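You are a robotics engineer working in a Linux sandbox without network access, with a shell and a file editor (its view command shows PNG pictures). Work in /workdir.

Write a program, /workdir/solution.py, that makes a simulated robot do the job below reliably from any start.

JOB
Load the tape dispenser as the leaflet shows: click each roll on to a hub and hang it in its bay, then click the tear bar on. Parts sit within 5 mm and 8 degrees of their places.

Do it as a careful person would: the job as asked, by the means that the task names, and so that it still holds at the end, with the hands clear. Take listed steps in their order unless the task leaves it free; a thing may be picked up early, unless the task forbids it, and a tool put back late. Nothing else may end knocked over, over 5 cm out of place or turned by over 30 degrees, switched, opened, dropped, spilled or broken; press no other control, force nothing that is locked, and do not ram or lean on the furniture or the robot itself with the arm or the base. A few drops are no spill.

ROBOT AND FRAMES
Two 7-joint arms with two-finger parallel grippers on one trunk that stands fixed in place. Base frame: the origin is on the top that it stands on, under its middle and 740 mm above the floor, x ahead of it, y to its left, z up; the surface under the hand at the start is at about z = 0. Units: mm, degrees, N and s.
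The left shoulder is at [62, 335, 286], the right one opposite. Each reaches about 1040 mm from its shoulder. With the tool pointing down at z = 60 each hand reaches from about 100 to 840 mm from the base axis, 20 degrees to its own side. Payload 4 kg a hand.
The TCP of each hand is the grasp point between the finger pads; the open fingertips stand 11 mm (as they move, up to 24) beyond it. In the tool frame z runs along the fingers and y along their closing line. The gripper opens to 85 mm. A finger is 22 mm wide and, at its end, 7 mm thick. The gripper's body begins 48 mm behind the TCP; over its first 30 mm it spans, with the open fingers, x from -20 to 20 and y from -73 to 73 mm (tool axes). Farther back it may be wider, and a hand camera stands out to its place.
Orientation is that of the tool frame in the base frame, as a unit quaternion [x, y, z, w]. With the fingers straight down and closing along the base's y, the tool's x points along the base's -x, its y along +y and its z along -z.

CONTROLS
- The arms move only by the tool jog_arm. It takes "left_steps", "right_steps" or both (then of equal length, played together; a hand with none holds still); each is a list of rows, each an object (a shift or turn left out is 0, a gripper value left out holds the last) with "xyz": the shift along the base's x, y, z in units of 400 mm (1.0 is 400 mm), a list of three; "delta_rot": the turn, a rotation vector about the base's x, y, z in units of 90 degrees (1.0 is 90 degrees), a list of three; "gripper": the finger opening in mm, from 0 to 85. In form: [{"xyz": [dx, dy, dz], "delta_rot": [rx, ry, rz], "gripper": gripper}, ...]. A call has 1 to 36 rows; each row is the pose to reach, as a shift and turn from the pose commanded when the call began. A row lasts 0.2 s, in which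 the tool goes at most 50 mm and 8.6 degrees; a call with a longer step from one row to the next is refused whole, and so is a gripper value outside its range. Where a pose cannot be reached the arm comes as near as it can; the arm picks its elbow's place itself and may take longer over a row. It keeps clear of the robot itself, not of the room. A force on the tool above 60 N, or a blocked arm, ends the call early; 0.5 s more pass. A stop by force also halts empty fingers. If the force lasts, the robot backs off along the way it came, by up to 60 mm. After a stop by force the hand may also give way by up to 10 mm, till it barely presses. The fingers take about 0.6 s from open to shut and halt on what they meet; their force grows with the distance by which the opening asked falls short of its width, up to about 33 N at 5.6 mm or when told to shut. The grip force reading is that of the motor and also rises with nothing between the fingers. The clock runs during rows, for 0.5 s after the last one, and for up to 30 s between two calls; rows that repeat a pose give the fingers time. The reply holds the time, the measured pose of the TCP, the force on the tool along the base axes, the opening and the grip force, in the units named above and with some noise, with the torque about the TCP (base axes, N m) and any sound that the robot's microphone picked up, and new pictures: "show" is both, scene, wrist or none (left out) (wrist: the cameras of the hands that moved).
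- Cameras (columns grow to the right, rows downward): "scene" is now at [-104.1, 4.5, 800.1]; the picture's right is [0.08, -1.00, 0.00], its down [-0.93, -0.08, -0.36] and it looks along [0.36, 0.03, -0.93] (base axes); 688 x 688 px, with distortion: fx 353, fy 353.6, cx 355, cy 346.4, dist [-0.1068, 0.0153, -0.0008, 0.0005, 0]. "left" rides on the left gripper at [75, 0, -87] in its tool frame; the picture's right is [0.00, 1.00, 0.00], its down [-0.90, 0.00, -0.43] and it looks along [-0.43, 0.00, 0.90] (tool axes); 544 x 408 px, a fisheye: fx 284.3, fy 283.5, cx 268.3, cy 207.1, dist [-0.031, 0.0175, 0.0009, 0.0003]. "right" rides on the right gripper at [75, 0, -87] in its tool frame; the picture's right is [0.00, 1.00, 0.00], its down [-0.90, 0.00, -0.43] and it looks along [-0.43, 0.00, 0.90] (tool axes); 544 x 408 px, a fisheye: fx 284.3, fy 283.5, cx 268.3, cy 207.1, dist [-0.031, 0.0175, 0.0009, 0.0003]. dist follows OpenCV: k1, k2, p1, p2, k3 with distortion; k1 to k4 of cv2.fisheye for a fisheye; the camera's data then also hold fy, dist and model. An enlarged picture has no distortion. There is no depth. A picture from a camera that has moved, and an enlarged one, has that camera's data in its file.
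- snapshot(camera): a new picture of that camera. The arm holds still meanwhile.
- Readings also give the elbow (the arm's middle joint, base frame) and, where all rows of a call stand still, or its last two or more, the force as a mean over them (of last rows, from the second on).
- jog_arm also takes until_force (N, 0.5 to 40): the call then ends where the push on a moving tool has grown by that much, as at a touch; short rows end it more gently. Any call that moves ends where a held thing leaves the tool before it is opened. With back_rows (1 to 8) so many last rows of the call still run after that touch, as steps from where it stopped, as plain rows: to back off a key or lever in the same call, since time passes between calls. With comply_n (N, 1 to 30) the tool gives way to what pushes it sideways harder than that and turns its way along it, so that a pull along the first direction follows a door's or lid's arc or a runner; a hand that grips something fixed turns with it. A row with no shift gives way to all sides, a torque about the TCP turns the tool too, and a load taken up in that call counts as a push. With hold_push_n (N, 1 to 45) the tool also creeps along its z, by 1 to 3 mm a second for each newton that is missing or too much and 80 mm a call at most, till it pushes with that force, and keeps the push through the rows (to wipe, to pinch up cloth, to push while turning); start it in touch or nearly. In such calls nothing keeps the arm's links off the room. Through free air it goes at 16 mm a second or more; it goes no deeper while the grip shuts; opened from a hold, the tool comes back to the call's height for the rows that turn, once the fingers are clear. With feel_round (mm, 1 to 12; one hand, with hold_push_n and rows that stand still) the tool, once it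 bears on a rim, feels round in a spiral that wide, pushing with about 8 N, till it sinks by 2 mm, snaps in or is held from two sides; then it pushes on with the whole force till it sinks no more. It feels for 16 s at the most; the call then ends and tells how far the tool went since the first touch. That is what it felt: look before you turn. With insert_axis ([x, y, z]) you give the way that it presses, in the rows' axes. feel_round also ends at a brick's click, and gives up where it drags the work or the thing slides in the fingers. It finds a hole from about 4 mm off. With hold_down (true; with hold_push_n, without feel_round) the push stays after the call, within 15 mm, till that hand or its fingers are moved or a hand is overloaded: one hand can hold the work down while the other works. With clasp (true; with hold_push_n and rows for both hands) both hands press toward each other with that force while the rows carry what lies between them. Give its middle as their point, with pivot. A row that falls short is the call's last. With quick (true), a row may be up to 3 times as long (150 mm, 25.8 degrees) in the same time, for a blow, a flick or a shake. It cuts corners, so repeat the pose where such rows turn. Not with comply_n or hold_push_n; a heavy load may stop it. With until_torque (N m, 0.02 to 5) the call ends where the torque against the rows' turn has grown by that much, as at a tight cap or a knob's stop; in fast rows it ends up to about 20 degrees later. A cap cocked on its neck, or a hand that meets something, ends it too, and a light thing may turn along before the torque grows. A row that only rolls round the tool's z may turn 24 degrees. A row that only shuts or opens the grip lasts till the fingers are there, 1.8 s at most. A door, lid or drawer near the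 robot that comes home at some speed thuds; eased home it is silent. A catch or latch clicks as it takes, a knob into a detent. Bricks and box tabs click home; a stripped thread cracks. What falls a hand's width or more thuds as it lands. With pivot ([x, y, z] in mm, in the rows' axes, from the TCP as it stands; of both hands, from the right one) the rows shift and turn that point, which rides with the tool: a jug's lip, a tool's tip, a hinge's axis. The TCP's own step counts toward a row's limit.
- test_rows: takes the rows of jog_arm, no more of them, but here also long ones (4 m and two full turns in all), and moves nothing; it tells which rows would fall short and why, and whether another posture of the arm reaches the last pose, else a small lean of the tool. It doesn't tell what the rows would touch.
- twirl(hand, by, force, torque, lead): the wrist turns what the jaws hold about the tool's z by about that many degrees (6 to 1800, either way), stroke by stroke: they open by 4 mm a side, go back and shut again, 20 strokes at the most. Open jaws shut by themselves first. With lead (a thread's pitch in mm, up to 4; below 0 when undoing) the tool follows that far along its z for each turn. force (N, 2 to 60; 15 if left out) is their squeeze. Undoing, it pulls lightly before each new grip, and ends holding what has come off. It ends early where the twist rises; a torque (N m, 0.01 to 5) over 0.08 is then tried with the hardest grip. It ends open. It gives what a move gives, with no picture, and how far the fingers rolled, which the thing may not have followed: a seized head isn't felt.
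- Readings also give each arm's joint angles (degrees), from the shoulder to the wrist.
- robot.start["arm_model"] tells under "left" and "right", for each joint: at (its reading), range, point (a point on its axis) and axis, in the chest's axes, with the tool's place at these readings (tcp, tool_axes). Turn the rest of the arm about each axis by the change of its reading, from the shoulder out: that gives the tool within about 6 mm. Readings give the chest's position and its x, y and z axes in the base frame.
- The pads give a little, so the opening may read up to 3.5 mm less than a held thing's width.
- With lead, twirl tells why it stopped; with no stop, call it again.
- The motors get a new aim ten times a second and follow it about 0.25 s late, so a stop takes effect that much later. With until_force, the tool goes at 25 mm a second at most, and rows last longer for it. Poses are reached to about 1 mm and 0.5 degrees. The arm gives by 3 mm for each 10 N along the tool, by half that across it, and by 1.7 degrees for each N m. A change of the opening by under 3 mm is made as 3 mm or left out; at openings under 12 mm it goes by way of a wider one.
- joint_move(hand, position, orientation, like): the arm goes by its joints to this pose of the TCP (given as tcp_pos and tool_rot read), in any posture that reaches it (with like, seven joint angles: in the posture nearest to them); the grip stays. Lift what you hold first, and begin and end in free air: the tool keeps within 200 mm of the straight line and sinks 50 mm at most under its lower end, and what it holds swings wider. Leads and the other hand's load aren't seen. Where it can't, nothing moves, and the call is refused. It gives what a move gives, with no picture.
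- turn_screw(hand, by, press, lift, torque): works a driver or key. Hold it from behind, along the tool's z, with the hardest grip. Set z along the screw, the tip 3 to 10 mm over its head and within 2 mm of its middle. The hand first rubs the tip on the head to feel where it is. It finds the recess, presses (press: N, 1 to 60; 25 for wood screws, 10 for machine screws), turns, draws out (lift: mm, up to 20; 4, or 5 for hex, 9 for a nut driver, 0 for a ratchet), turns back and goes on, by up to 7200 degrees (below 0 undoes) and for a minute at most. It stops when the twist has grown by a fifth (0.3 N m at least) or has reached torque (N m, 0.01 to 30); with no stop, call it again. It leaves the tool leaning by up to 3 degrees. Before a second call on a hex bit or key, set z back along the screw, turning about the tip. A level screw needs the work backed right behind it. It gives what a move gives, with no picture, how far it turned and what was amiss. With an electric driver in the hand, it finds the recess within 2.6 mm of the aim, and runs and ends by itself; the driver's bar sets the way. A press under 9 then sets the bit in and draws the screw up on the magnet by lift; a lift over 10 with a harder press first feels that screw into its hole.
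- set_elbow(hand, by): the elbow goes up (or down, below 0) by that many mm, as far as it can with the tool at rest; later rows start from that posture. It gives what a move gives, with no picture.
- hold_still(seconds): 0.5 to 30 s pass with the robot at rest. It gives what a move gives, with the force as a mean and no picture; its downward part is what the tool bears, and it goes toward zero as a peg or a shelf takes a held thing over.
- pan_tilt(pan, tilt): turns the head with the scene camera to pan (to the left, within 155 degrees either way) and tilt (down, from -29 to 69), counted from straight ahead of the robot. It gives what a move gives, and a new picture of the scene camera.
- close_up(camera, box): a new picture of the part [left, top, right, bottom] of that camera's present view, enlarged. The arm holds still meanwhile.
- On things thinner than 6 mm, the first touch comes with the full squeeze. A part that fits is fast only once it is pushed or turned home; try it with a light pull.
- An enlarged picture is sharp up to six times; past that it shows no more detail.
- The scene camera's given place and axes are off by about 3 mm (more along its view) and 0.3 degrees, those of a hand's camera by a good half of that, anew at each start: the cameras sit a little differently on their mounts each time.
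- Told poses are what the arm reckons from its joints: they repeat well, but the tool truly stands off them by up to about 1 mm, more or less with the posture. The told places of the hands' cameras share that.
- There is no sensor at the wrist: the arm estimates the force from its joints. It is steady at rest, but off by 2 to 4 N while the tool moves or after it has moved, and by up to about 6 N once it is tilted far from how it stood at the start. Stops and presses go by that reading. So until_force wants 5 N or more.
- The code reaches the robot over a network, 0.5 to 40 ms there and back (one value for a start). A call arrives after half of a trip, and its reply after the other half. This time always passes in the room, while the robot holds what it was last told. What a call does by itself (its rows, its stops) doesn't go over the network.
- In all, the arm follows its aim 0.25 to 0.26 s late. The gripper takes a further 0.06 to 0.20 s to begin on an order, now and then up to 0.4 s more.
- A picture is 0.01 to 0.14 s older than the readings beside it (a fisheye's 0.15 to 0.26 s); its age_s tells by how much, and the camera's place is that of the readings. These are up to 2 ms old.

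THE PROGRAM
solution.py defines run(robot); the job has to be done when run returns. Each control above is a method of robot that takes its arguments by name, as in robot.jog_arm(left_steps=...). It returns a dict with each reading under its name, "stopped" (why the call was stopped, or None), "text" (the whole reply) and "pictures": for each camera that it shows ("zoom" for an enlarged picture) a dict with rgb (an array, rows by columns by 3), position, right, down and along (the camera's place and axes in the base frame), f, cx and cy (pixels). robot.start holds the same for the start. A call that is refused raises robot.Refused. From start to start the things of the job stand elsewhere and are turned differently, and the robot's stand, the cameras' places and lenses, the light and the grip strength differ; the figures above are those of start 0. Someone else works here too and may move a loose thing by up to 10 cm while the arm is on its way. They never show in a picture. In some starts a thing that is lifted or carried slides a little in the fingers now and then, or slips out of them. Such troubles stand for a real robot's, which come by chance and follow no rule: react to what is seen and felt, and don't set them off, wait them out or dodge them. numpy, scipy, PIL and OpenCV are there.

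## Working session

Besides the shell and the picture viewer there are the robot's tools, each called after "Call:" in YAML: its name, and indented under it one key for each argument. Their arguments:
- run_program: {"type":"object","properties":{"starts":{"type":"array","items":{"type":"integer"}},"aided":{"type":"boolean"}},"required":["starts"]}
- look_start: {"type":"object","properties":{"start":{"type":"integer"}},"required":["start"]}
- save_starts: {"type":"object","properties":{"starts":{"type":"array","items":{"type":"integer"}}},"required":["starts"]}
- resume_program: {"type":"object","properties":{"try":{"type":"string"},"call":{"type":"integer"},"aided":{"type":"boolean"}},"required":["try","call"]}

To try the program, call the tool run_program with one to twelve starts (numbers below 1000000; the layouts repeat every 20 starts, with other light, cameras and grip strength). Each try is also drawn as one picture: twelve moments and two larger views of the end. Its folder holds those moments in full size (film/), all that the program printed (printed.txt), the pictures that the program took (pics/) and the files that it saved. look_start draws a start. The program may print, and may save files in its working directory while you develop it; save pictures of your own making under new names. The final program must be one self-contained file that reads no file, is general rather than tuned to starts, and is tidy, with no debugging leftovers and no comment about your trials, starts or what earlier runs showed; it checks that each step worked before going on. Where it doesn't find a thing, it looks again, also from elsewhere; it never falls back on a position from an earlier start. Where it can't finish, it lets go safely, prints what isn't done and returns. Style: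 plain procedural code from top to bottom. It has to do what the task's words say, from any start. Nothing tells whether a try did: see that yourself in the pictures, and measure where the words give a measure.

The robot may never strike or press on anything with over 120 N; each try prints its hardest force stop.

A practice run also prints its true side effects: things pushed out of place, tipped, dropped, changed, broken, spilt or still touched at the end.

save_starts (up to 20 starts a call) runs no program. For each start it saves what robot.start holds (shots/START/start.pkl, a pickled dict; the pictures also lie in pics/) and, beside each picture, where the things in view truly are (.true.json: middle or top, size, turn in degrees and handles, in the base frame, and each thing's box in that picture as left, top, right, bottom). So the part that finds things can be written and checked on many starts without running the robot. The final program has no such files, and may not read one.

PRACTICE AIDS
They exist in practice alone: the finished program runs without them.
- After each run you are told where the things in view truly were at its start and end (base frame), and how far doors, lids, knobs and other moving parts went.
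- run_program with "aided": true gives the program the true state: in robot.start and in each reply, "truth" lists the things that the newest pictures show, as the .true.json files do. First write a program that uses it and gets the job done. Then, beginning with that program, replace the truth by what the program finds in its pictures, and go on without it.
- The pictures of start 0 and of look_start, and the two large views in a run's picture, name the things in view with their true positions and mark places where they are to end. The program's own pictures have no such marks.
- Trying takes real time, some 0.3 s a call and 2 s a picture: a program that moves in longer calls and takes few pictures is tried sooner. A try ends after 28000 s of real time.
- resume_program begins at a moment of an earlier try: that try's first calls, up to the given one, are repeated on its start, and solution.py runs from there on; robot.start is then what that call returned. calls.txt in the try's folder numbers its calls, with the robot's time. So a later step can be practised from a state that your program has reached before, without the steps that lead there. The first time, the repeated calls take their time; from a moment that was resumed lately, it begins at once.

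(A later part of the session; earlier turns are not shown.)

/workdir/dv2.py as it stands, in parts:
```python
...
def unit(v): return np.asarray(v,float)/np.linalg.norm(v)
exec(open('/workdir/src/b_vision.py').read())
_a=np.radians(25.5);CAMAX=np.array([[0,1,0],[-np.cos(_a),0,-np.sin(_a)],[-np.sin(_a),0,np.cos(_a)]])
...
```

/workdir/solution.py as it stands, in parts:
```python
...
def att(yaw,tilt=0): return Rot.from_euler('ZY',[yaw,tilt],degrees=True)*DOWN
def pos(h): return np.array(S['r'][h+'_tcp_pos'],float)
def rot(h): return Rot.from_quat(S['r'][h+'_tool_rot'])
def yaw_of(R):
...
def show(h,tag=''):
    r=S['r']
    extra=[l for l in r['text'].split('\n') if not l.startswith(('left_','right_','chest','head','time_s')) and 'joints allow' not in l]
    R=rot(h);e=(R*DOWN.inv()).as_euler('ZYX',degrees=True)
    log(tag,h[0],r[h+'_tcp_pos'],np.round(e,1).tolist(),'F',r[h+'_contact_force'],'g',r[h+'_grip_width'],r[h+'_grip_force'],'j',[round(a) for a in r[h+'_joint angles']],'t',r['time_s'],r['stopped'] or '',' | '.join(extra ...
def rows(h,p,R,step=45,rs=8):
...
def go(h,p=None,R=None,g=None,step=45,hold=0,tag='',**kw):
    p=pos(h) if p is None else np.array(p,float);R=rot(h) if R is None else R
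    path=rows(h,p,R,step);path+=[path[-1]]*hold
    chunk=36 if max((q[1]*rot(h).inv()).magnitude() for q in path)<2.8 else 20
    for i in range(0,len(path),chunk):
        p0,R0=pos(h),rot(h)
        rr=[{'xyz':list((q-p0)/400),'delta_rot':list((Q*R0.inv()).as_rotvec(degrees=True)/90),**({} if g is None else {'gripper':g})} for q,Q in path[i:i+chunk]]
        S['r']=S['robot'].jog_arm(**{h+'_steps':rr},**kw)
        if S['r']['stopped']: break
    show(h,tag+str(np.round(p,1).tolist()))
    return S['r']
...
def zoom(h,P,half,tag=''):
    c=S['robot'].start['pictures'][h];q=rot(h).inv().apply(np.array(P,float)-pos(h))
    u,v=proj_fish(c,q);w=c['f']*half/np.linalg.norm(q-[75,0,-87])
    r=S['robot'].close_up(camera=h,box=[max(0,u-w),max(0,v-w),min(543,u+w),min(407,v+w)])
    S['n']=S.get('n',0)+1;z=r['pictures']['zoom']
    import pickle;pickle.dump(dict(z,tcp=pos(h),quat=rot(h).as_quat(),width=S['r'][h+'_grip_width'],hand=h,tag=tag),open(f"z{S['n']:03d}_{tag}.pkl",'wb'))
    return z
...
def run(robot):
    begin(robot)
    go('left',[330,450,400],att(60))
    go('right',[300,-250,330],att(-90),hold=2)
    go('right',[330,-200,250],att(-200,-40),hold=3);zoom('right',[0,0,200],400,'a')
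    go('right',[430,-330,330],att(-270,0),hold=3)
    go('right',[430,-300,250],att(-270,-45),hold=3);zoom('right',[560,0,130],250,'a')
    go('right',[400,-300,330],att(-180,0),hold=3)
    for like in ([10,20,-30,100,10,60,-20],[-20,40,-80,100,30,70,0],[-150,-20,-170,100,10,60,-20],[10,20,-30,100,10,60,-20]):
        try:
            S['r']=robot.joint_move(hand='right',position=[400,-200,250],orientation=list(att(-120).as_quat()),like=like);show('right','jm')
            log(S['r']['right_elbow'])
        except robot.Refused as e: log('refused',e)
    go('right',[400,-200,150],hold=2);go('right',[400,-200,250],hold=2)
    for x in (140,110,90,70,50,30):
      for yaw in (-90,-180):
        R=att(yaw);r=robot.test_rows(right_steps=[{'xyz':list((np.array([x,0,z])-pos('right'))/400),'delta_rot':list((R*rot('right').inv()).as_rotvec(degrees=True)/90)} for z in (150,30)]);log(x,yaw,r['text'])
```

View /workdir/v/m.png

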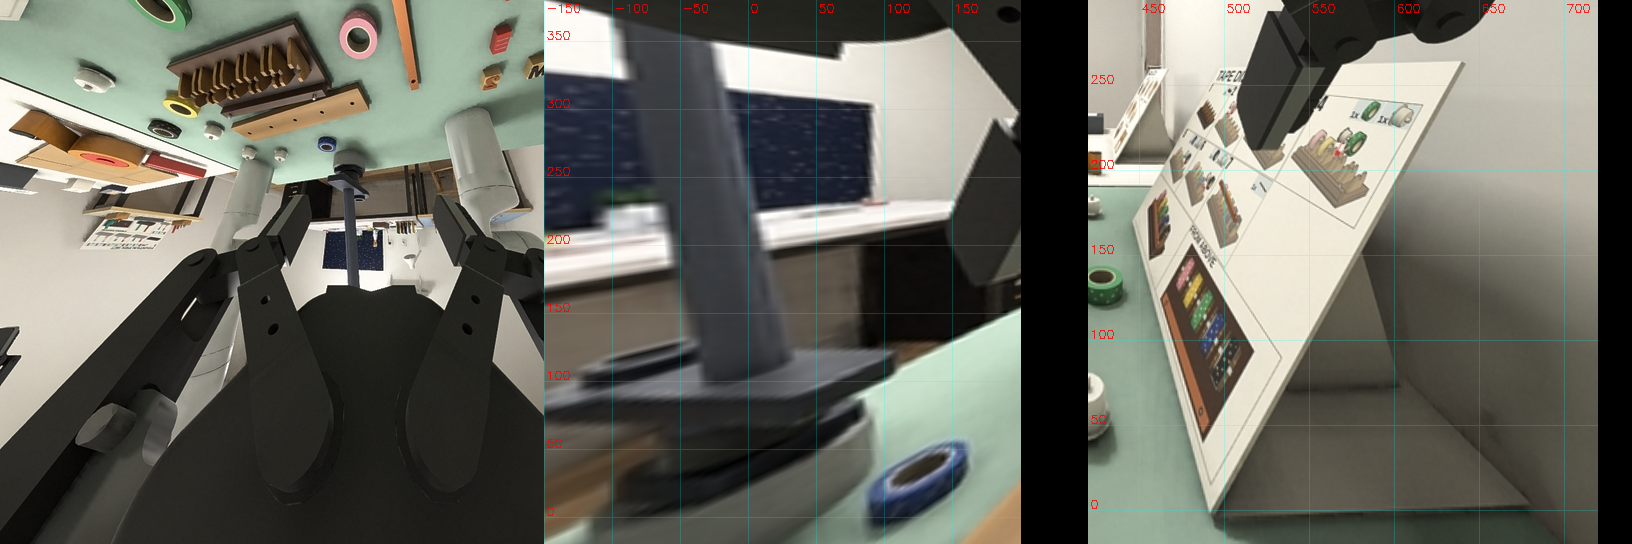

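```bash
cd /workdir; cp src/b_vision.py old_vision.py; sed -i "s#/workdir/src/b_vision.py#/workdir/old_vision.py#" dv2.py
cat > src/a_head.py <<'E'
"""Loads the tape dispenser as its leaflet shows.

For each roll in turn: a hub is stood in the hub holder, the roll is clicked on to it, and the two
are taken with a slanted hand and hung in their bay. Then the tear bar is clicked on to its pins.

Lengths are in mm and angles in degrees. A pose is a pair (place, turn) in the base frame.
"""
import cv2
import numpy as np
from scipy.spatial import ConvexHull
from scipy.spatial.transform import Rotation as Rot

# The leaflet's order, from left to right as seen from the tear bar's side, and each roll's radius.
ROLLS = {"pink": 24.5, "yellow": 23.5, "green": 25.0, "blue": 24.0, "black": 24.5}

# Hubs and rolls have their origin in their middle and z along the axle, the flange toward -z.
HUB_PROFILE = [(2.7, -18.5), (3.5, -17.7), (3.5, -11.5), (18, -11.5), (18, -9.5), (14.8, -9.5),
               (14.8, 7.5), (13.2, 10.3), (3.5, 10.3), (3.5, 17.7), (2.7, 18.5)]
ROLL_HALF, BORE, CORE = 9.5, 15.0, 16.2

# The holder and the dispenser have their origin on the table under their middle and x along them.
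# The dispenser's x runs from the first bay to the last, and the rail for the bar lies toward -y.
HOLDER_TOP, HOLES = 16.0, (-136, -68, 0, 68, 136)
BAYS, SLOT_Y, AXLE_Z, CHEEK_TOP = (-84, -42, 0, 42, 84), 14.6, 44.8, 54.0
PIN_X, PIN_Y, PIN_TOP, RAIL_TOP = 90.0, -39.3, 43.0, 34.0
BAR_HALF = np.array([108.0, 7.0, 5.5])

HANDS = ("left", "right")
CAMERA_PLACE = np.array([75.0, 0.0, -87.0])
CAMERA_TURN = Rot.from_euler("YZ", [-25.5, 90], degrees=True)
REST_ANGLES = {"left": [-55, 5, 0, 90, 0, 85, 60], "right": [-10, 5, 0, 90, 0, 85, 60]}

UP = np.array([0.0, 0.0, 1.0])
LEVEL = Rot.identity()

state = {}


# ---------------------------------------------------------------- geometry

def unit(vector):
    return np.asarray(vector, float) / np.linalg.norm(vector)


def about(axis, angle):
    return Rot.from_rotvec(unit(axis) * angle, degrees=True)


def swing(old, new):
    """The shortest turn that takes one direction to another."""
    axis = np.cross(old, new)
    if np.linalg.norm(axis) < 1e-9:
        axis = np.cross(old, [0.6, 0.8, 0.1])
    return about(axis, angle_between(old, new))


def angle_between(a, b):
    return float(np.degrees(np.arccos(np.clip(unit(a) @ unit(b), -1, 1))))


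def carry(pose, points):
    """Points of a thing's own frame in the frame that its pose is given in."""
    return pose[0] + pose[1].apply(points)


def chain(first, second):
    return carry(first, second[0]), first[1] * second[1]


def inverse(pose):
    return -pose[1].inv().apply(pose[0]), pose[1].inv()


def raised(pose, height):
    return pose[0] + UP * height, pose[1]


def axle(pose):
    return pose[1].apply(UP)


def solid(corners):
    """A convex solid: its corners and the planes of its faces."""
    corners = np.array(corners, float)
    return corners, np.unique(ConvexHull(corners).equations.round(6), axis=0)


def block(xs, ys, zs):
    return solid([[x, y, z] for x in xs for y in ys for z in zs])


def drum(*rims):
    """A convex solid of revolution through the rims (radius, z)."""
    return solid(np.vstack([ring(radius, z, 24)[:, :3] for radius, z in rims]))


def ring(radius, z, count, sign=0, centre=(0, 0)):
    """Edge points of a level circle: place, direction and sign (1 where it is brighter outside)."""
    t = np.arange(count) * 2 * np.pi / count
    c, s = np.cos(t), np.sin(t)
    return np.c_[centre[0] + radius * c, centre[1] + radius * s, z + 0 * t, -s, c, 0 * t, sign + 0 * t]


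def line(start, end, count, sign=0):
    """Edge points of a straight edge; the sign is 1 where it is brighter to the right of it."""
    start, end = np.array(start, float), np.array(end, float)
    t = (np.arange(count)[:, None] + 0.5) / count
    return np.c_[start + t * (end - start), np.tile(unit(end - start), (count, 1)), np.full(count, sign)]


def frame(xs, ys, z, counts, sign=0):
    """Edge points of a level rectangle; the sign is 1 where it is brighter outside."""
    corners = [[xs[0], ys[0], z], [xs[1], ys[0], z], [xs[1], ys[1], z], [xs[0], ys[1], z]]
    return np.vstack([line(corners[i], corners[(i + 1) % 4], counts[i % 2], sign) for i in range(4)])


def hidden(points, eye, solids):
    """Which points a solid hides from the eye."""
    covered = np.zeros(len(points), bool)
    for _, faces in solids:
        start = points @ faces[:, :3].T + faces[:, 3] + 0.15
        slope = (eye - points) @ faces[:, :3].T
        crossing = -start / np.where(abs(slope) < 1e-9, 1e-9, slope)
        enter = np.where(slope < 0, crossing, 0).max(1)
        leave = np.where(slope >= 0, crossing, 1).min(1)
        covered |= np.maximum(enter, 0) < np.minimum(leave, 1)
    return covered


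# ---------------------------------------------------------------- shapes of the things

def hub_shape():
    solids = [drum(*HUB_PROFILE[:3]), drum(*HUB_PROFILE[3:5]), drum(*HUB_PROFILE[5:8]), drum(*HUB_PROFILE[8:])]
    rims = [ring(radius, z, 60 if radius > 10 else 14) for radius, z in HUB_PROFILE[2:-2]]
    rims += [ring(3.2, z, 14) for z in (-18.3, 18.3)]
    walls = [(3.5, -17.7, -11.5), (18, -11.5, -9.5), (14.8, -9.5, 7.5), (3.5, 10.3, 17.7)]
    return dict(edges=np.vstack(rims), walls=walls, solids=solids)


def roll_shape(radius):
    rims = []
    for side in (-1, 1):
        z = side * ROLL_HALF
        rims += [ring(radius, z, 80), ring(CORE, z, 40, -side), ring(BORE, z, 40, side)]
    return dict(edges=np.vstack(rims), walls=[(radius, -ROLL_HALF, ROLL_HALF)],
                solids=[drum((radius, -ROLL_HALF), (radius, ROLL_HALF))])


def loaded_shape(radius):
    hub, roll = hub_shape(), roll_shape(radius)
    edges = np.vstack([hub["edges"], roll["edges"]])
    edges = edges[abs(np.hypot(edges[:, 0], edges[:, 1]) - BORE) > 0.5]
    return dict(edges=edges, walls=hub["walls"] + roll["walls"], solids=hub["solids"] + roll["solids"])


def bar_shape():
    x, y, z = BAR_HALF
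    edges = [frame((-x, x), (-y, y), side * z, (60, 8)) for side in (-1, 1)]
    edges += [ring(3.7, side * z, 24, side, (end, 0)) for side in (-1, 1) for end in (-PIN_X, PIN_X)]
    return dict(edges=np.vstack(edges), walls=[], solids=[block((-x, x), (-y, y), (-z, z))])


def holder_shape():
    edges = [ring(4.0, HOLDER_TOP, 28, 1, (x, 0)) for x in HOLES]
    edges.append(frame((-160, 160), (-28, 28), HOLDER_TOP - 0.3, (50, 10)))
    return dict(edges=np.vstack(edges), walls=[], solids=[block((-160, 160), (-28, 28), (0, HOLDER_TOP - 0.3))])


def dispenser_shape():
    solids = [block((-114, 114), (-50.6, 50.6), (0, 14.5)), block((-108, 108), (-46, -32.8), (14.5, RAIL_TOP))]
    edges = [frame((-114, 114), (-50.6, 50.6), 14.5, (45, 20)), frame((-108, 108), (-46, -32.8), RAIL_TOP, (40, 5))]
    edges += [ring(1.8, PIN_TOP, 12, 0, (x, PIN_Y)) for x in (-PIN_X, PIN_X)]
    for bay in BAYS:
        for xs in ((bay - 17, bay - 12), (bay + 12, bay + 17)):
            solids.append(solid([[x, SLOT_Y + side * y, z] for x in xs for side in (-1, 1)
                                 for y, z in ((13, CHEEK_TOP), (24, 16))]))
            for side in (-1, 1):
                edges.append(frame(xs, sorted(SLOT_Y + side * np.array([7.3, 13])), CHEEK_TOP, (3, 3)))
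                edges += [line([x, SLOT_Y + side * 13, CHEEK_TOP], [x, SLOT_Y + side * 21.5, 29], 4) for x in xs]
    return dict(edges=np.vstack(edges), walls=[], solids=solids)


def pads_shape():
    """The edges of the fully open finger pads that a hand's own camera sees, in the tool frame."""
    edges = []
    for s in (-1, 1):
        inner, outer, face = s * 44.37, s * 49.46, s * 42.6
        edges += [line([10.55, inner, -25.9], [10.55, inner, 4.2], 20, s),
                  line([10.55, outer, -25.9], [10.55, outer, -2.8], 20, -s),
                  line([10.55, inner, -25.9], [10.55, outer, -25.9], 10, -s),
                  line([9.95, inner, 9.18], [9.95, outer, 9.18], 8),
                  line([-11, face, -18], [-11, face, 6], 14, -s),
                  line([-7, face, 11.3], [7, face, 11.3], 10, -s)]
    return dict(edges=np.vstack(edges), walls=[], solids=[])


def fingertip(opening):
    """How far the fingertips stand beyond the TCP."""
    return float(np.sqrt(57.5 ** 2 - (opening / 2 - 5.7) ** 2) - 33.0)


def gripper_boxes(opening):
    """The fingers (the first four) and the rest of a hand, as ranges along the tool's axes."""
    half, tip = opening / 2, fingertip(opening)
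    finger = [((-11, 11), (half, half + 7.5), (tip - 37.5, tip)), ((-8, 8), (half + 7, half + 13.5), (tip - 40, tip - 6))]
    links = [((-14, 14), (half + 1, half + 21), (tip - 56, tip - 36)),
             ((-20, 20), (8, half + 12), (tip - 90, tip - 52)),
             ((-14, 14), (half + 15, half + 31), (tip - 75, tip - 49)),
             ((-14, 14), (30, 71), (-98, -58))]
    sides = [(xs, (s * ys[0], s * ys[1]), zs) for xs, ys, zs in finger + links for s in (-1, 1)]
    return sides + [((-20, 20), (-35, 35), (-92, -48)), ((-38, 38), (-38, 38), (-165, -90)),
                    ((-58, -35), (-22, 22), (-128, -86)), ((68, 100), (-14, 14), (-116, -80)),
                    ((35, 80), (-48, 48), (-165, -125))]


SHAPES = {"hub": hub_shape(), "bar": bar_shape(), "holder": holder_shape(), "dispenser": dispenser_shape(),
          "pads": pads_shape(),
          **{colour: roll_shape(radius) for colour, radius in ROLLS.items()},
          **{colour + " loaded": loaded_shape(radius) for colour, radius in ROLLS.items()}}


E
cat > src/b_vision.py <<'E'
# ---------------------------------------------------------------- fitting shapes to pictures

def project(cam, points):
    """Pixels of base-frame points."""
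    d = np.asarray(points, float) - cam["position"]
    depth = np.maximum(d @ cam["along"], 1e-3)
    x, y = d @ cam["right"] / depth, d @ cam["down"] / depth
    if cam.get("model") == "fisheye":
        k, r = cam["dist"], np.maximum(np.hypot(x, y), 1e-9)
        t = np.arctan(r)
        scale = t * (1 + k[0] * t ** 2 + k[1] * t ** 4 + k[2] * t ** 6 + k[3] * t ** 8) / r
        x, y = x * scale, y * scale
    elif cam.get("model") == "radial":
        k, r2 = cam["dist"], x * x + y * y
        scale = np.where(r2 < 3.0, 1 + k[0] * r2 + k[1] * r2 ** 2 + k[4] * r2 ** 3, 10.0)
        x, y = (x * scale + 2 * k[2] * x * y + k[3] * (r2 + 2 * x * x),
                y * scale + k[2] * (r2 + 2 * y * y) + 2 * k[3] * x * y)
    return np.stack([cam["cx"] + cam["f"] * x, cam["cy"] + cam.get("fy", cam["f"]) * y], -1)


def in_picture(cam, pixels):
    return ((pixels > 3) & (pixels < np.array(cam["rgb"].shape[1::-1]) - 4)).all(-1)


def sample(image, pixels):
    """The image's values at a two-dimensional array of pixel places."""
    places = np.clip(pixels, -9, 9999).astype(np.float32)
    return cv2.remap(image, places, None, cv2.INTER_LINEAR, borderMode=cv2.BORDER_REPLICATE)


def smooth(cam):
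    if "smooth" not in cam:
        cam["smooth"] = cv2.GaussianBlur(cam["rgb"].astype(np.float32), (0, 0), 0.9)
    return cam["smooth"]


def blocked(cam, points, others):
    """Which points are hidden from a camera by other things, given as pairs (solids, pose)."""
    covered = np.zeros(len(points), bool)
    for solids, pose in others:
        back = inverse(pose)
        covered |= hidden(carry(back, points), carry(back, cam["position"]), solids)
    return covered


def visible_edges(cam, kind, pose, others=()):
    """A thing's visible edge points, with their pixels, their normals in the picture and their signs."""
    shape, eye = SHAPES[kind], carry(inverse(pose), cam["position"])
    edges = [shape["edges"]]
    for radius, low, high in shape["walls"]:
        if np.hypot(*eye[:2]) > radius + 5:
            for side in (-1, 1):
                a = np.arctan2(eye[1], eye[0]) + side * np.arccos(radius / np.hypot(*eye[:2]))
                x, y = radius * np.cos(a), radius * np.sin(a)
                edges.append(line([x, y, low], [x, y, high], int(1 + (high - low) * np.hypot(*unit(eye)[:2]) / 1.6)))
    edges = np.vstack(edges)
    edges = edges[~hidden(edges[:, :3], eye, shape["solids"])]
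    points = carry(pose, edges[:, :3])
    pixels = project(cam, points)
    ways = project(cam, points + 0.2 * pose[1].apply(edges[:, 3:6])) - pixels
    normals = ways[:, ::-1] * [-1, 1] / np.maximum(np.linalg.norm(ways, axis=1), 1e-9)[:, None]
    seen = in_picture(cam, pixels) & ~blocked(cam, points, list(others) + cam.get("own", []))
    return points[seen], pixels[seen], normals[seen], edges[seen, 6]


def edge_strength(change, signs):
    """How much a change of colour counts as an edge of the expected sign."""
    size = np.linalg.norm(change, axis=-1)
    return np.where(signs * change.sum(-1) < -0.5 * size, 0.1 * size, size)


def best_shift(cam, kind, pose, reach, others=(), across=UP):
    """The pose, shifted by up to reach square to a direction, that lies best on the picture's edges."""
    points, pixels, normals, signs = visible_edges(cam, kind, pose, others)
    if len(points) < 12:
        return pose
    axes = swing(UP, across).as_matrix().T[:2]
    motion = np.stack([project(cam, points + axis) - pixels for axis in axes])
    scale = np.linalg.norm(motion, axis=2).mean()
    step = max(1.0, reach * scale / 16)
    count = int(reach * scale / step + 1)
    grid = np.arange(-count, count + 1) * step / scale
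    shifts = np.stack(np.meshgrid(grid, grid), -1).reshape(-1, 2)
    at = pixels + np.tensordot(shifts, motion, 1)
    image = cv2.GaussianBlur(smooth(cam), (0, 0), 0.6 * step)
    change = sample(image, at + step * normals) - sample(image, at - step * normals)
    scores = np.sqrt(np.minimum(edge_strength(change, signs), 70)).mean(1)
    return pose[0] + shifts[scores.argmax()] @ axes, pose[1]


def edge_gaps(cam, kind, pose, reach, others):
    """For each visible edge point: the gap to the picture's edge, how it changes with the pose,
    how clear that edge is, and the gap that still counts as a match."""
    points, pixels, normals, signs = visible_edges(cam, kind, pose, others)
    if len(points) < 12:
        return np.zeros(0), np.zeros((0, 6)), np.zeros(0), np.zeros(0)
    motion = np.stack([((project(cam, points + 0.1 * axis) - pixels) * normals).sum(1) * 10 for axis in np.eye(3)], 1)
    scale = np.median(np.linalg.norm(motion, axis=1))
    span = int(max(3, reach * scale + 1))
    steps = np.arange(-span - 1, span + 2)
    colours = sample(smooth(cam), pixels[:, None] + steps[:, None] * normals[:, None])
    strength = edge_strength(colours[:, 2:] - colours[:, :-2], signs[:, None])
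    mid, before, after = strength[:, 1:-1], strength[:, :-2], strength[:, 2:]
    peaks = np.where((mid >= before) & (mid > after), mid, 0)
    k = (np.sqrt(peaks) * np.exp(-0.7 * (steps[2:-2] / span) ** 2)).argmax(1)
    i = np.arange(len(k))
    bend = np.maximum(2 * mid[i, k] - before[i, k] - after[i, k], 1e-6)
    gaps = steps[2:-2][k] + np.clip(0.5 * (after[i, k] - before[i, k]) / bend, -0.5, 0.5)
    return (gaps / scale, np.c_[motion, np.cross(points - pose[0], motion)] / scale,
            np.clip((peaks[i, k] - 4) / 10, 0, 1), np.full(len(k), max(0.3, 0.8 / scale)))


def fit_pose(cams, kind, pose, slack, others=(), axes=LEVEL, reaches=(2.5, 1.8, 1.2, 0.8, 0.5)):
    """Moves a pose till the thing's edges lie on those of the pictures.

    slack tells how far it may well be off: three shifts and three turns along the given axes.
    Gives the pose and the share of the thing's visible edges that were matched."""
    spread = np.kron(np.eye(2), axes.as_matrix()) * np.r_[slack[:3], np.radians(slack[3:])]
    moved, share = np.zeros(6), 0.0
    for reach in reaches:
        found = [edge_gaps(cam, kind, pose, reach, others) for cam in cams]
        gaps, slopes, clear, limits = (np.concatenate(part) for part in zip(*found))
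        if len(gaps) == 0:
            return pose, 0.0
        slopes, step = slopes @ spread, np.zeros(6)
        for width in (2, 1, 1, 0.5, 0.5, 0.25, 0.25):
            weights = 2 * clear / (1 + ((gaps - slopes @ step) / np.maximum(width * reach, 0.6 * limits)) ** 2) ** 2
            step = np.linalg.solve(slopes.T @ (slopes * weights[:, None]) + np.eye(6), slopes.T @ (weights * gaps) - moved)
        moved += step
        change = spread @ step
        pose = pose[0] + change[:3], Rot.from_rotvec(change[3:]) * pose[1]
        share = float(np.mean((abs(gaps - slopes @ step) < limits) & (clear > 0.25)))
    return pose, share


E
cat > src/c_robot.py <<'E'
# ---------------------------------------------------------------- the robot's controls

class Setback(Exception):
    """A step did not work; the job goes on from a fresh look at the table."""


def command(control, **arguments):
    """Runs a control that moves or waits, and keeps its readings."""
    state["reading"] = getattr(state["robot"], control)(**arguments)
    trace(control, arguments)  #D
    return state["reading"]


def tool_pose(hand):
    reading = state["reading"]
    return np.array(reading[hand + "_tcp_pos"], float), Rot.from_quat(reading[hand + "_tool_rot"])


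def joint_angles(hand):
    return np.array(state["reading"][hand + "_joint angles"], float)


def opening_of(hand):
    return state["reading"][hand + "_grip_width"]


def jog(hand, pose, pace=30.0, rest=0, **options):
    """Moves the tool straight to a pose, by at most pace mm a row, then keeps still for some rows."""
    place, turn = tool_pose(hand)
    shift, spin = pose[0] - place, (pose[1] * turn.inv()).as_rotvec(degrees=True)
    count = int(np.clip(max(np.linalg.norm(shift) / pace, np.linalg.norm(spin) / 6) + 1, 1, 36 - rest))
    shares = [(i + 1) / count for i in range(count)] + [1.0] * rest
    rows = [{"xyz": list(shift * s / 400), "delta_rot": list(spin * s / 90)} for s in shares]
    return command("jog_arm", **{hand + "_steps": rows}, **options)


def settle(hand, pose, within=0.45):
    """Brings the tool as near to a pose as the joints allow."""
    for _ in range(4):
        jog(hand, pose, rest=2)
        place, turn = tool_pose(hand)
        if np.linalg.norm((place - pose[0])[:2]) < within and np.degrees((turn * pose[1].inv()).magnitude()) < within:
            break
    if np.linalg.norm(place - pose[0]) > 3:
        raise Setback(f"the {hand} hand fell short of its aim")


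def set_fingers(hand, opening):
    command("jog_arm", **{hand + "_steps": [{"gripper": float(opening)}]})


def hand_view(hand, picture):
    """A hand camera's picture with the camera's calibrated place and what the hand itself hides."""
    axes = Rot.from_matrix(np.array([picture["right"], picture["down"], picture["along"]]).T)
    tool = tool_pose(hand)[0], axes * CAMERA_TURN.inv()
    own = [block(*ranges) for ranges in gripper_boxes(opening_of(hand))[:13]]
    return dict(picture, position=carry(tool, state["camera place"][hand]), tool=tool, own=[(own, tool)])


def close_up(hand, place, half):
    """An enlarged picture of what lies within half mm of a place, by a hand's camera."""
    lens, tool = state["robot"].start["pictures"][hand], tool_pose(hand)
    right, down, along = (tool[1] * CAMERA_TURN).as_matrix().T
    cam = dict(lens, position=carry(tool, state["camera place"][hand]), right=right, down=down, along=along)
    size = np.array(lens["rgb"].shape[1::-1]) - 1.0
    reach = min(cam["f"] * np.arctan2(half, np.linalg.norm(place - cam["position"])), size[1] / 2)
    middle = np.clip(project(cam, place), reach, size - reach)
    reply = state["robot"].close_up(camera=hand, box=[*map(float, middle - reach), *map(float, middle + reach)])
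    return keep(hand_view(hand, reply["pictures"]["zoom"]))  #D
    return hand_view(hand, reply["pictures"]["zoom"])


def calibrate_camera(hand):
    """Finds where a hand's camera truly sits, from how it sees the open finger pads."""
    cam = dict(close_up(hand, carry(tool_pose(hand), [0, 0, -8]), 62), own=[])
    tool = cam["tool"]
    pose = best_shift(cam, "pads", tool, 6, across=tool[0] - cam["position"])
    pose, share = fit_pose([cam], "pads", pose, (3, 3, 3, 0.1, 0.1, 0.1))
    note("calibrate", hand, carry(inverse(pose), cam["position"]), share)  #D
    if share > 0.6:
        state["camera place"][hand] = carry(inverse(pose), cam["position"])
    return share > 0.6


# ---------------------------------------------------------------- arm postures and free space

CELL, MAP_LOW, MAP_SIZE = 2.0, np.array([-200.0, -800.0]), (550, 900)
MARGINS = (0, 2, 4, 6, 8, 12, 16, 22, 30, 44, 56, 70)


def arm_points(hand, angles):
    """For rows of joint angles: a point on each joint's axis, these axes, the TCP and the tool's axes."""
    model, reading = state["robot"].start["arm_model"][hand], state["reading"]
    turn = np.tile(np.array(reading["chest axes"], float).T, (len(angles), 1, 1))
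    shift = np.tile(np.array(reading["chest position"], float), (len(angles), 1))
    points, axes = [], []
    for i, (point, axis) in enumerate(zip(np.array(model["point"]), np.array(model["axis"]))):
        points.append(turn @ point + shift)
        axes.append(turn @ axis)
        turn = turn @ Rot.from_rotvec(np.outer(angles[:, i] - model["at"][i], unit(axis)), degrees=True).as_matrix()
        shift = points[-1] - turn @ point
    return np.stack(points, 1), np.stack(axes, 1), turn @ model["tcp"] + shift, turn @ np.array(model["tool_axes"]).T


def solve_angles(hand, places, turns, angles, rounds):
    """Joint angles near the given ones that reach the poses, and which of them do."""
    angles = np.array(angles, float)
    for _ in range(rounds):
        points, axes, tcp, tool = arm_points(hand, angles)
        spin = Rot.from_matrix(turns @ tool.transpose(0, 2, 1)).as_rotvec()
        miss = np.c_[(places - tcp) / 300, spin]
        slopes = np.concatenate([np.cross(axes, tcp[:, None] - points) / 300, axes], 2)
        step = slopes @ np.linalg.solve(slopes.transpose(0, 2, 1) @ slopes + 0.002 * np.eye(6), miss[..., None])
        step = np.degrees(step[..., 0])
        angles += step / np.maximum(1, abs(step).max(1, keepdims=True) / 20)
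    return (angles + 180) % 360 - 180, np.linalg.norm(miss, axis=1) < 0.005


def first_guess(hand, places, turns, outward):
    """Rough joint angles for tool poses, with the elbow swung outward by some degrees."""
    side = 1 if hand == "left" else -1
    wrist = places - 309 * turns[:, :, 2] - arm_points(hand, np.zeros((1, 7)))[0][0, 1]
    inward = -side * np.degrees(np.arctan2(wrist[:, 1], wrist[:, 0]))
    angles = np.tile([-outward, 30 + 0.3 * abs(outward), -1.1 * outward, 100, 0.5 * outward, 55, 0], (len(places), 1))
    angles[:, 0] += inward
    _, axes, _, tool = arm_points(hand, angles)
    spin = Rot.from_matrix(turns @ tool.transpose(0, 2, 1)).as_quat()
    angles[:, 6] = np.degrees(2 * np.arctan2((spin[:, :3] * axes[:, 6]).sum(1), spin[:, 3]))
    return angles


def paint(heights, corners, top):
    """Raises the height map to top over the outline of some corners."""
    cells = cv2.convexHull(np.round((corners[:, :2] - MAP_LOW) / CELL)[:, ::-1].astype(np.int32))
    heights[cv2.fillConvexPoly(np.zeros(MAP_SIZE, np.uint8), cells, 1).astype(bool) & (heights < top)] = top


def map_obstacles(leave_out=()):
    """Maps how high everything stands, grown by each of the margins."""
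    heights = state["clutter"].copy()
    paint(heights, block((-70, 60), (-32, 32), (0, 1))[0], 100)
    paint(heights, ring(50, 0, 16)[:, :3], 60)
    paint(heights, block((-150, 22), (-24, 24), (0, 1))[0], 900)
    for hand in HANDS:
        shoulder = arm_points(hand, np.zeros((1, 7)))[0][0, 0]
        paint(heights, ring(52, 0, 16, 0, shoulder)[:, :3], 340)
    for thing in state["things"]:
        if not any(thing is other for other in leave_out):
            for corners, _ in SHAPES[thing["kind"]]["solids"]:
                corners = carry(thing["pose"], corners)
                paint(heights, corners, corners[:, 2].max())
    state["grown"] = []
    for step in range(int(MARGINS[-1] / CELL) + 1):
        if step * CELL in MARGINS:
            state["grown"].append(heights)
        heights = cv2.dilate(heights, cv2.getStructuringElement((cv2.MORPH_CROSS, cv2.MORPH_RECT)[step % 2], (3, 3)))


def clearance(points):
    """How far points are from the mapped obstacles, up to the largest margin."""
    i, j = np.moveaxis(np.clip(np.round((points[..., :2] - MAP_LOW) / CELL), 0, np.array(MAP_SIZE) - 1).astype(int), -1, 0)
    gaps = np.full(points.shape[:-1], float(MARGINS[-1]))
    for margin, heights in zip(MARGINS, state["grown"]):
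        gaps = np.minimum(gaps, np.maximum(margin, points[..., 2] - heights[i, j]))
    return gaps


def fill(boxes, spacing):
    """Points all through some boxes."""
    grids = [np.meshgrid(*[np.linspace(a, b, int(abs(b - a) / spacing) + 2) for a, b in ranges]) for ranges in boxes]
    return np.vstack([np.stack(grid, -1).reshape(-1, 3) for grid in grids])


def placed(points, places, turns):
    """Tool-frame points at each of many tool poses."""
    return places[:, None] + points @ turns.transpose(0, 2, 1)


def arm_line(hand, angles):
    """Points along the middle of an arm, from the shoulder to the fingers."""
    points, _, tcp, _ = arm_points(hand, angles)
    t = np.linspace(0, 1, 8)[:, None]
    bends = [points[:, 1], points[:, 3], points[:, 5], tcp]
    return np.concatenate([a[:, None] + t * (b - a)[:, None] for a, b in zip(bends, bends[1:])], 1)


def other_hand(hand):
    return HANDS[1 - HANDS.index(hand)]


def posture_cost(hand, angles, other_angles):
    """How awkward postures are; infinite where the arm would meet something or a joint's end."""
    limits = np.array(state["robot"].start["arm_model"][hand]["range"])
    spare = np.minimum(angles - limits[:, 0], limits[:, 1] - angles)
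    line_points = arm_line(hand, angles)
    other = arm_line(other_hand(hand), np.array([other_angles], float))[0]
    between = np.linalg.norm(line_points[:, :, None] - other, axis=3).min((1, 2))
    around = clearance(line_points[:, 7:21]).min(1)
    elbow = line_points[:, 7]
    cost = (np.maximum(0, 22 - spare) ** 2).sum(1) / 40 + np.maximum(0, 35 - angles[:, 3]) / 4
    cost += np.maximum(0, abs(elbow[:, 1]) - 500) / 12 + np.maximum(0, 430 - elbow[:, 2]) / 20
    cost += np.maximum(0, 230 - between) / 10 + (70 - around) / 4 + np.maximum(0, -angles[:, 1]) / 10
    return np.where((spare.min(1) > 3) & (between > 130) & (around > 50) & (elbow[:, 2] > 300), cost, np.inf)


def way_is_clear(hand, start, end, load):
    """Whether the arm and its load stay clear of everything on the way between two postures."""
    angles = start + np.linspace(0, 1, 25)[1:, None] * (end - start)
    _, _, tcp, tool = arm_points(hand, angles)
    body = np.vstack([fill(gripper_boxes(opening_of(hand)), 25), load])
    gaps = clearance(placed(body, tcp, tool)).min(1)
    needed = np.minimum(22, np.minimum(gaps[0] + 2 * np.arange(24), gaps[-1] + 2 * np.arange(24)[::-1]))
    lines = arm_line(hand, angles)
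    other = arm_line(other_hand(hand), joint_angles(other_hand(hand))[None])[0]
    between = np.linalg.norm(lines[:, :, None] - other, axis=3).min((1, 2))
    wide = abs(lines[:, 7:, 1]).max(1)
    return bool((gaps >= np.maximum(needed, 8)).all() and clearance(lines[:, 7:21]).min() > 50 and between.min() > 125
                and wide.max() < max(560, wide[0], wide[-1]) + 25 and lines[:, :, 0].max() < max(600, tcp[[0, -1], 0].max()))


def travel(hand, pose, angles, load=np.zeros((0, 3))):
    """Takes the tool through free air to a pose, in the given posture. Gives whether it got there."""
    start, end = joint_angles(hand), np.array(angles, float)
    ways = [[end]]
    ends = arm_points(hand, np.array([start, end]))[2]
    for lift in (60, 130, 220):
        halfway = np.array([(2 * start + end) / 3, (start + 2 * end) / 3])
        _, _, tcp, tool = arm_points(hand, halfway)
        tcp[:, 2] = ends[:, 2].max() + lift
        over, reached = solve_angles(hand, tcp, tool, halfway, 15)
        if reached.all():
            ways.append([*over, end])
    folded = [np.r_[a[0] + a[2], REST_ANGLES[hand][1:6], a[6]] for a in (start, end)]
    for stop in folded:
        stop[0] = np.clip((stop[0] + 180) % 360 - 180, -30, 30)
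    ways += [[folded[0], end], [folded[1], end], [*folded, end]]
    for way in ways:
        if all(way_is_clear(hand, a, b, load) for a, b in zip([start] + way, way)):
            break
    else:
        note("no clear way", hand, start, end)  #D
        return False
    stops = []
    for a, b in zip([start] + way, way):
        count = int(abs(b - a)[:6].max() / 70) + 1
        stops += [a + (b - a) * (i + 1) / count for i in range(count)]
    _, _, places, turns = arm_points(hand, np.array(stops))
    poses = [(place, Rot.from_matrix(turn)) for place, turn in zip(places[:-1], turns)] + [pose]
    for (place, turn), stop in zip(poses, stops):
        try:
            reply = command("joint_move", hand=hand, position=list(place), orientation=list(turn.as_quat()), like=list(stop))
        except state["robot"].Refused as refusal:
            note("refused", refusal, stop)  #D
            return False
        if reply["stopped"]:
            raise Setback(f"the {hand} hand was stopped on its way: {reply['stopped']}")
    return bool(np.linalg.norm(tool_pose(hand)[0] - pose[0]) < 10)


def park(hand):
    """Folds an arm up, out of the other's way and of the scene camera's view."""
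    rest = np.array(REST_ANGLES[hand], float)
    _, _, places, turns = arm_points(hand, rest[None])
    for lift in (0, 80, 120):
        if np.linalg.norm(tool_pose(hand)[0] - places[0]) < 20:
            return
        if lift:
            jog(hand, raised(tool_pose(hand), lift))
        map_obstacles()
        travel(hand, (places[0], Rot.from_matrix(turns[0])), rest)


def rank_poses(hands, poses, costs, openings, rise):
    """Ranks tool poses by how well a hand can come down on them from rise mm above.

    Gives rows (cost, hand, index of the pose, joint angles above it), the best first."""
    places, turns = np.array([p[0] for p in poses]), np.array([p[1].as_matrix() for p in poses])
    fingers = np.vstack([fill(gripper_boxes(opening)[:4], 7) for opening in openings])
    body = fill(gripper_boxes(max(openings))[4:], 14)
    finger_gaps = clearance(placed(fingers, places, turns))
    body_gap = clearance(placed(body, places, turns)).min(1)
    cramped = np.sort(finger_gaps, 1)[:, [0, 10, 40]]
    costs = np.array(costs, float) + (12 / (cramped + 1)).sum(1) + 150 / (body_gap + 1)
    chosen = np.flatnonzero((cramped[:, 0] > 1.0) & (body_gap > 5))
    chosen = np.repeat(chosen[np.argsort(costs[chosen])][:220], 3)
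    ranked = []
    for hand in hands if len(chosen) else ():
        guess = np.stack([first_guess(hand, places[chosen[::3]], turns[chosen[::3]], out) for out in (-15, 25, 60)], 1)
        low, low_reached = solve_angles(hand, places[chosen], turns[chosen], guess.reshape(-1, 7), 22)
        high, high_reached = solve_angles(hand, places[chosen] + UP * rise, turns[chosen], low, 7)
        other = REST_ANGLES[other_hand(hand)]
        total = costs[chosen] + np.maximum(posture_cost(hand, low, other), posture_cost(hand, high, other))
        total += abs(high - joint_angles(hand)).max(1) / 60
        total[~(low_reached & high_reached) | (abs(high - low).max(1) > 45)] = np.inf
        ranked += [(total[i], hand, chosen[i], high[i]) for i in np.flatnonzero(np.isfinite(total))]
    return sorted(ranked, key=lambda row: row[0])


def come_above(hands, poses, costs, openings, rise, target=(), load=np.zeros((0, 3))):
    """Brings a hand rise mm above the best of some tool poses. Gives the hand and the pose's index."""
    map_obstacles(leave_out=target)
    ranked = rank_poses(hands, poses, costs, openings, rise)
    note("ranked", len(ranked), [(round(c, 1), h, int(i)) for c, h, i, _ in ranked[:3]], ranked[0][3] if ranked else "")  #D
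    tried = []
    for _, hand, index, angles in ranked:
        if any(hand == h and abs(angles - a).max() < 15 for h, a in tried):
            continue
        tried.append((hand, angles))
        park(other_hand(hand))
        map_obstacles()
        if travel(hand, raised(poses[index], rise), angles, load):
            drop = list((poses[index][0] - tool_pose(hand)[0]) / 400)
            reply = state["robot"].test_rows(**{hand + "_steps": [{"xyz": drop}]})
            if not any("fall short" in key for key in reply):
                return hand, index
            note("short", reply["text"])  #D
        if len(tried) > 12:
            break
    raise Setback("no hand can get there")


E
cat > src/z_debug.py <<'E'
import pickle
np.set_printoptions(precision=2, suppress=True, linewidth=200)
def note(*a):
    with open('log.txt', 'a') as f:
        print(*[round(x, 2) if isinstance(x, float) else x for x in a], file=f)
def trace(control, arguments):
    r = state['reading']
    hs = [h for h in HANDS if h + '_steps' in arguments or arguments.get('hand') == h] or list(HANDS)
    extra = [l for l in r['text'].split('\n') if not l.startswith(('left_', 'right_', 'chest', 'head', 'time_s')) and 'joints allow' not in l]
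    for h in hs:
        e = (tool_pose(h)[1] * Rot.from_quat([0, 1, 0, 0]).inv()).as_euler('ZYX', degrees=True)
        note('   ', r['time_s'], control[:5], h[0], r[h + '_tcp_pos'], np.round(e, 1).tolist(), 'F', r[h + '_contact_force'], 'g', r[h + '_grip_width'],
             *(['j', [round(a) for a in r[h + '_joint angles']], 'like', [round(a) for a in arguments['like']]] if 'like' in arguments else []),
             {k: v for k, v in arguments.items() if k in ('until_force', 'hold_push_n')} or '', r['stopped'] or '', ' | '.join(extra))
def keep(cam):
    state['kept'] = state.get('kept', 0) + 1
    cam['id'] = state['kept']
    with open(f"c{state['kept']:03d}.pkl", 'wb') as f:
        pickle.dump({k: (cv2.imencode('.png', v)[1] if k == 'rgb' else v) for k, v in cam.items() if k not in ('smooth',)}, f)
    return cam
def pose_text(pose):
    a = axle(pose)
    return f"{np.round(pose[0], 1)} tilt {angle_between(a, UP):.1f} toward {np.degrees(np.arctan2(a[1], a[0])):.0f} yaw {pose[1].as_euler('ZYX', degrees=True)[0]:.1f}"
def mark(tag, cam, kind, pose, share, others=()):
    note('SEE', cam.get('id'), tag, kind, pose_text(pose), 'share', float(share))
    with open('marks.pkl', 'ab') as f:
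        pickle.dump((cam.get('id'), tag, kind, pose, share, [(len(s), p) for s, p in others]), f)
E
cat > build.py <<'E'
import sys,glob,re
mode=sys.argv[1];out=sys.argv[2] if len(sys.argv)>2 else 'solution.py'
extra=sys.argv[3:]
parts=sorted(glob.glob('/workdir/src/[a-y]_*.py'))
s=''.join(open(p).read() for p in parts)
if mode=='final':
    s=''.join(l for l in s.splitlines(True) if not l.rstrip().endswith('#D'))
    s=s.replace(' as refusal:',':')
    s=s.rstrip('\n')+'\n'
else:
    s+='\n'+open('/workdir/src/z_debug.py').read()+''.join('\n'+open(e).read() for e in extra)
open(out,'w').write(s)
E
python3 build.py dev dev.py; python3 -c "
from dev import *
print(CAMERA_TURN.as_matrix().T,[fingertip(w) for w in (85.3,48,30,14,0)])"
```

```text
[[ 0.    1.    0.  ]
 [-0.9   0.   -0.43]
 [-0.43  0.    0.9 ]] [11.056185717785425, 21.510182535009, 23.74292907490765, 24.485302469413867, 24.216780755299403]
```

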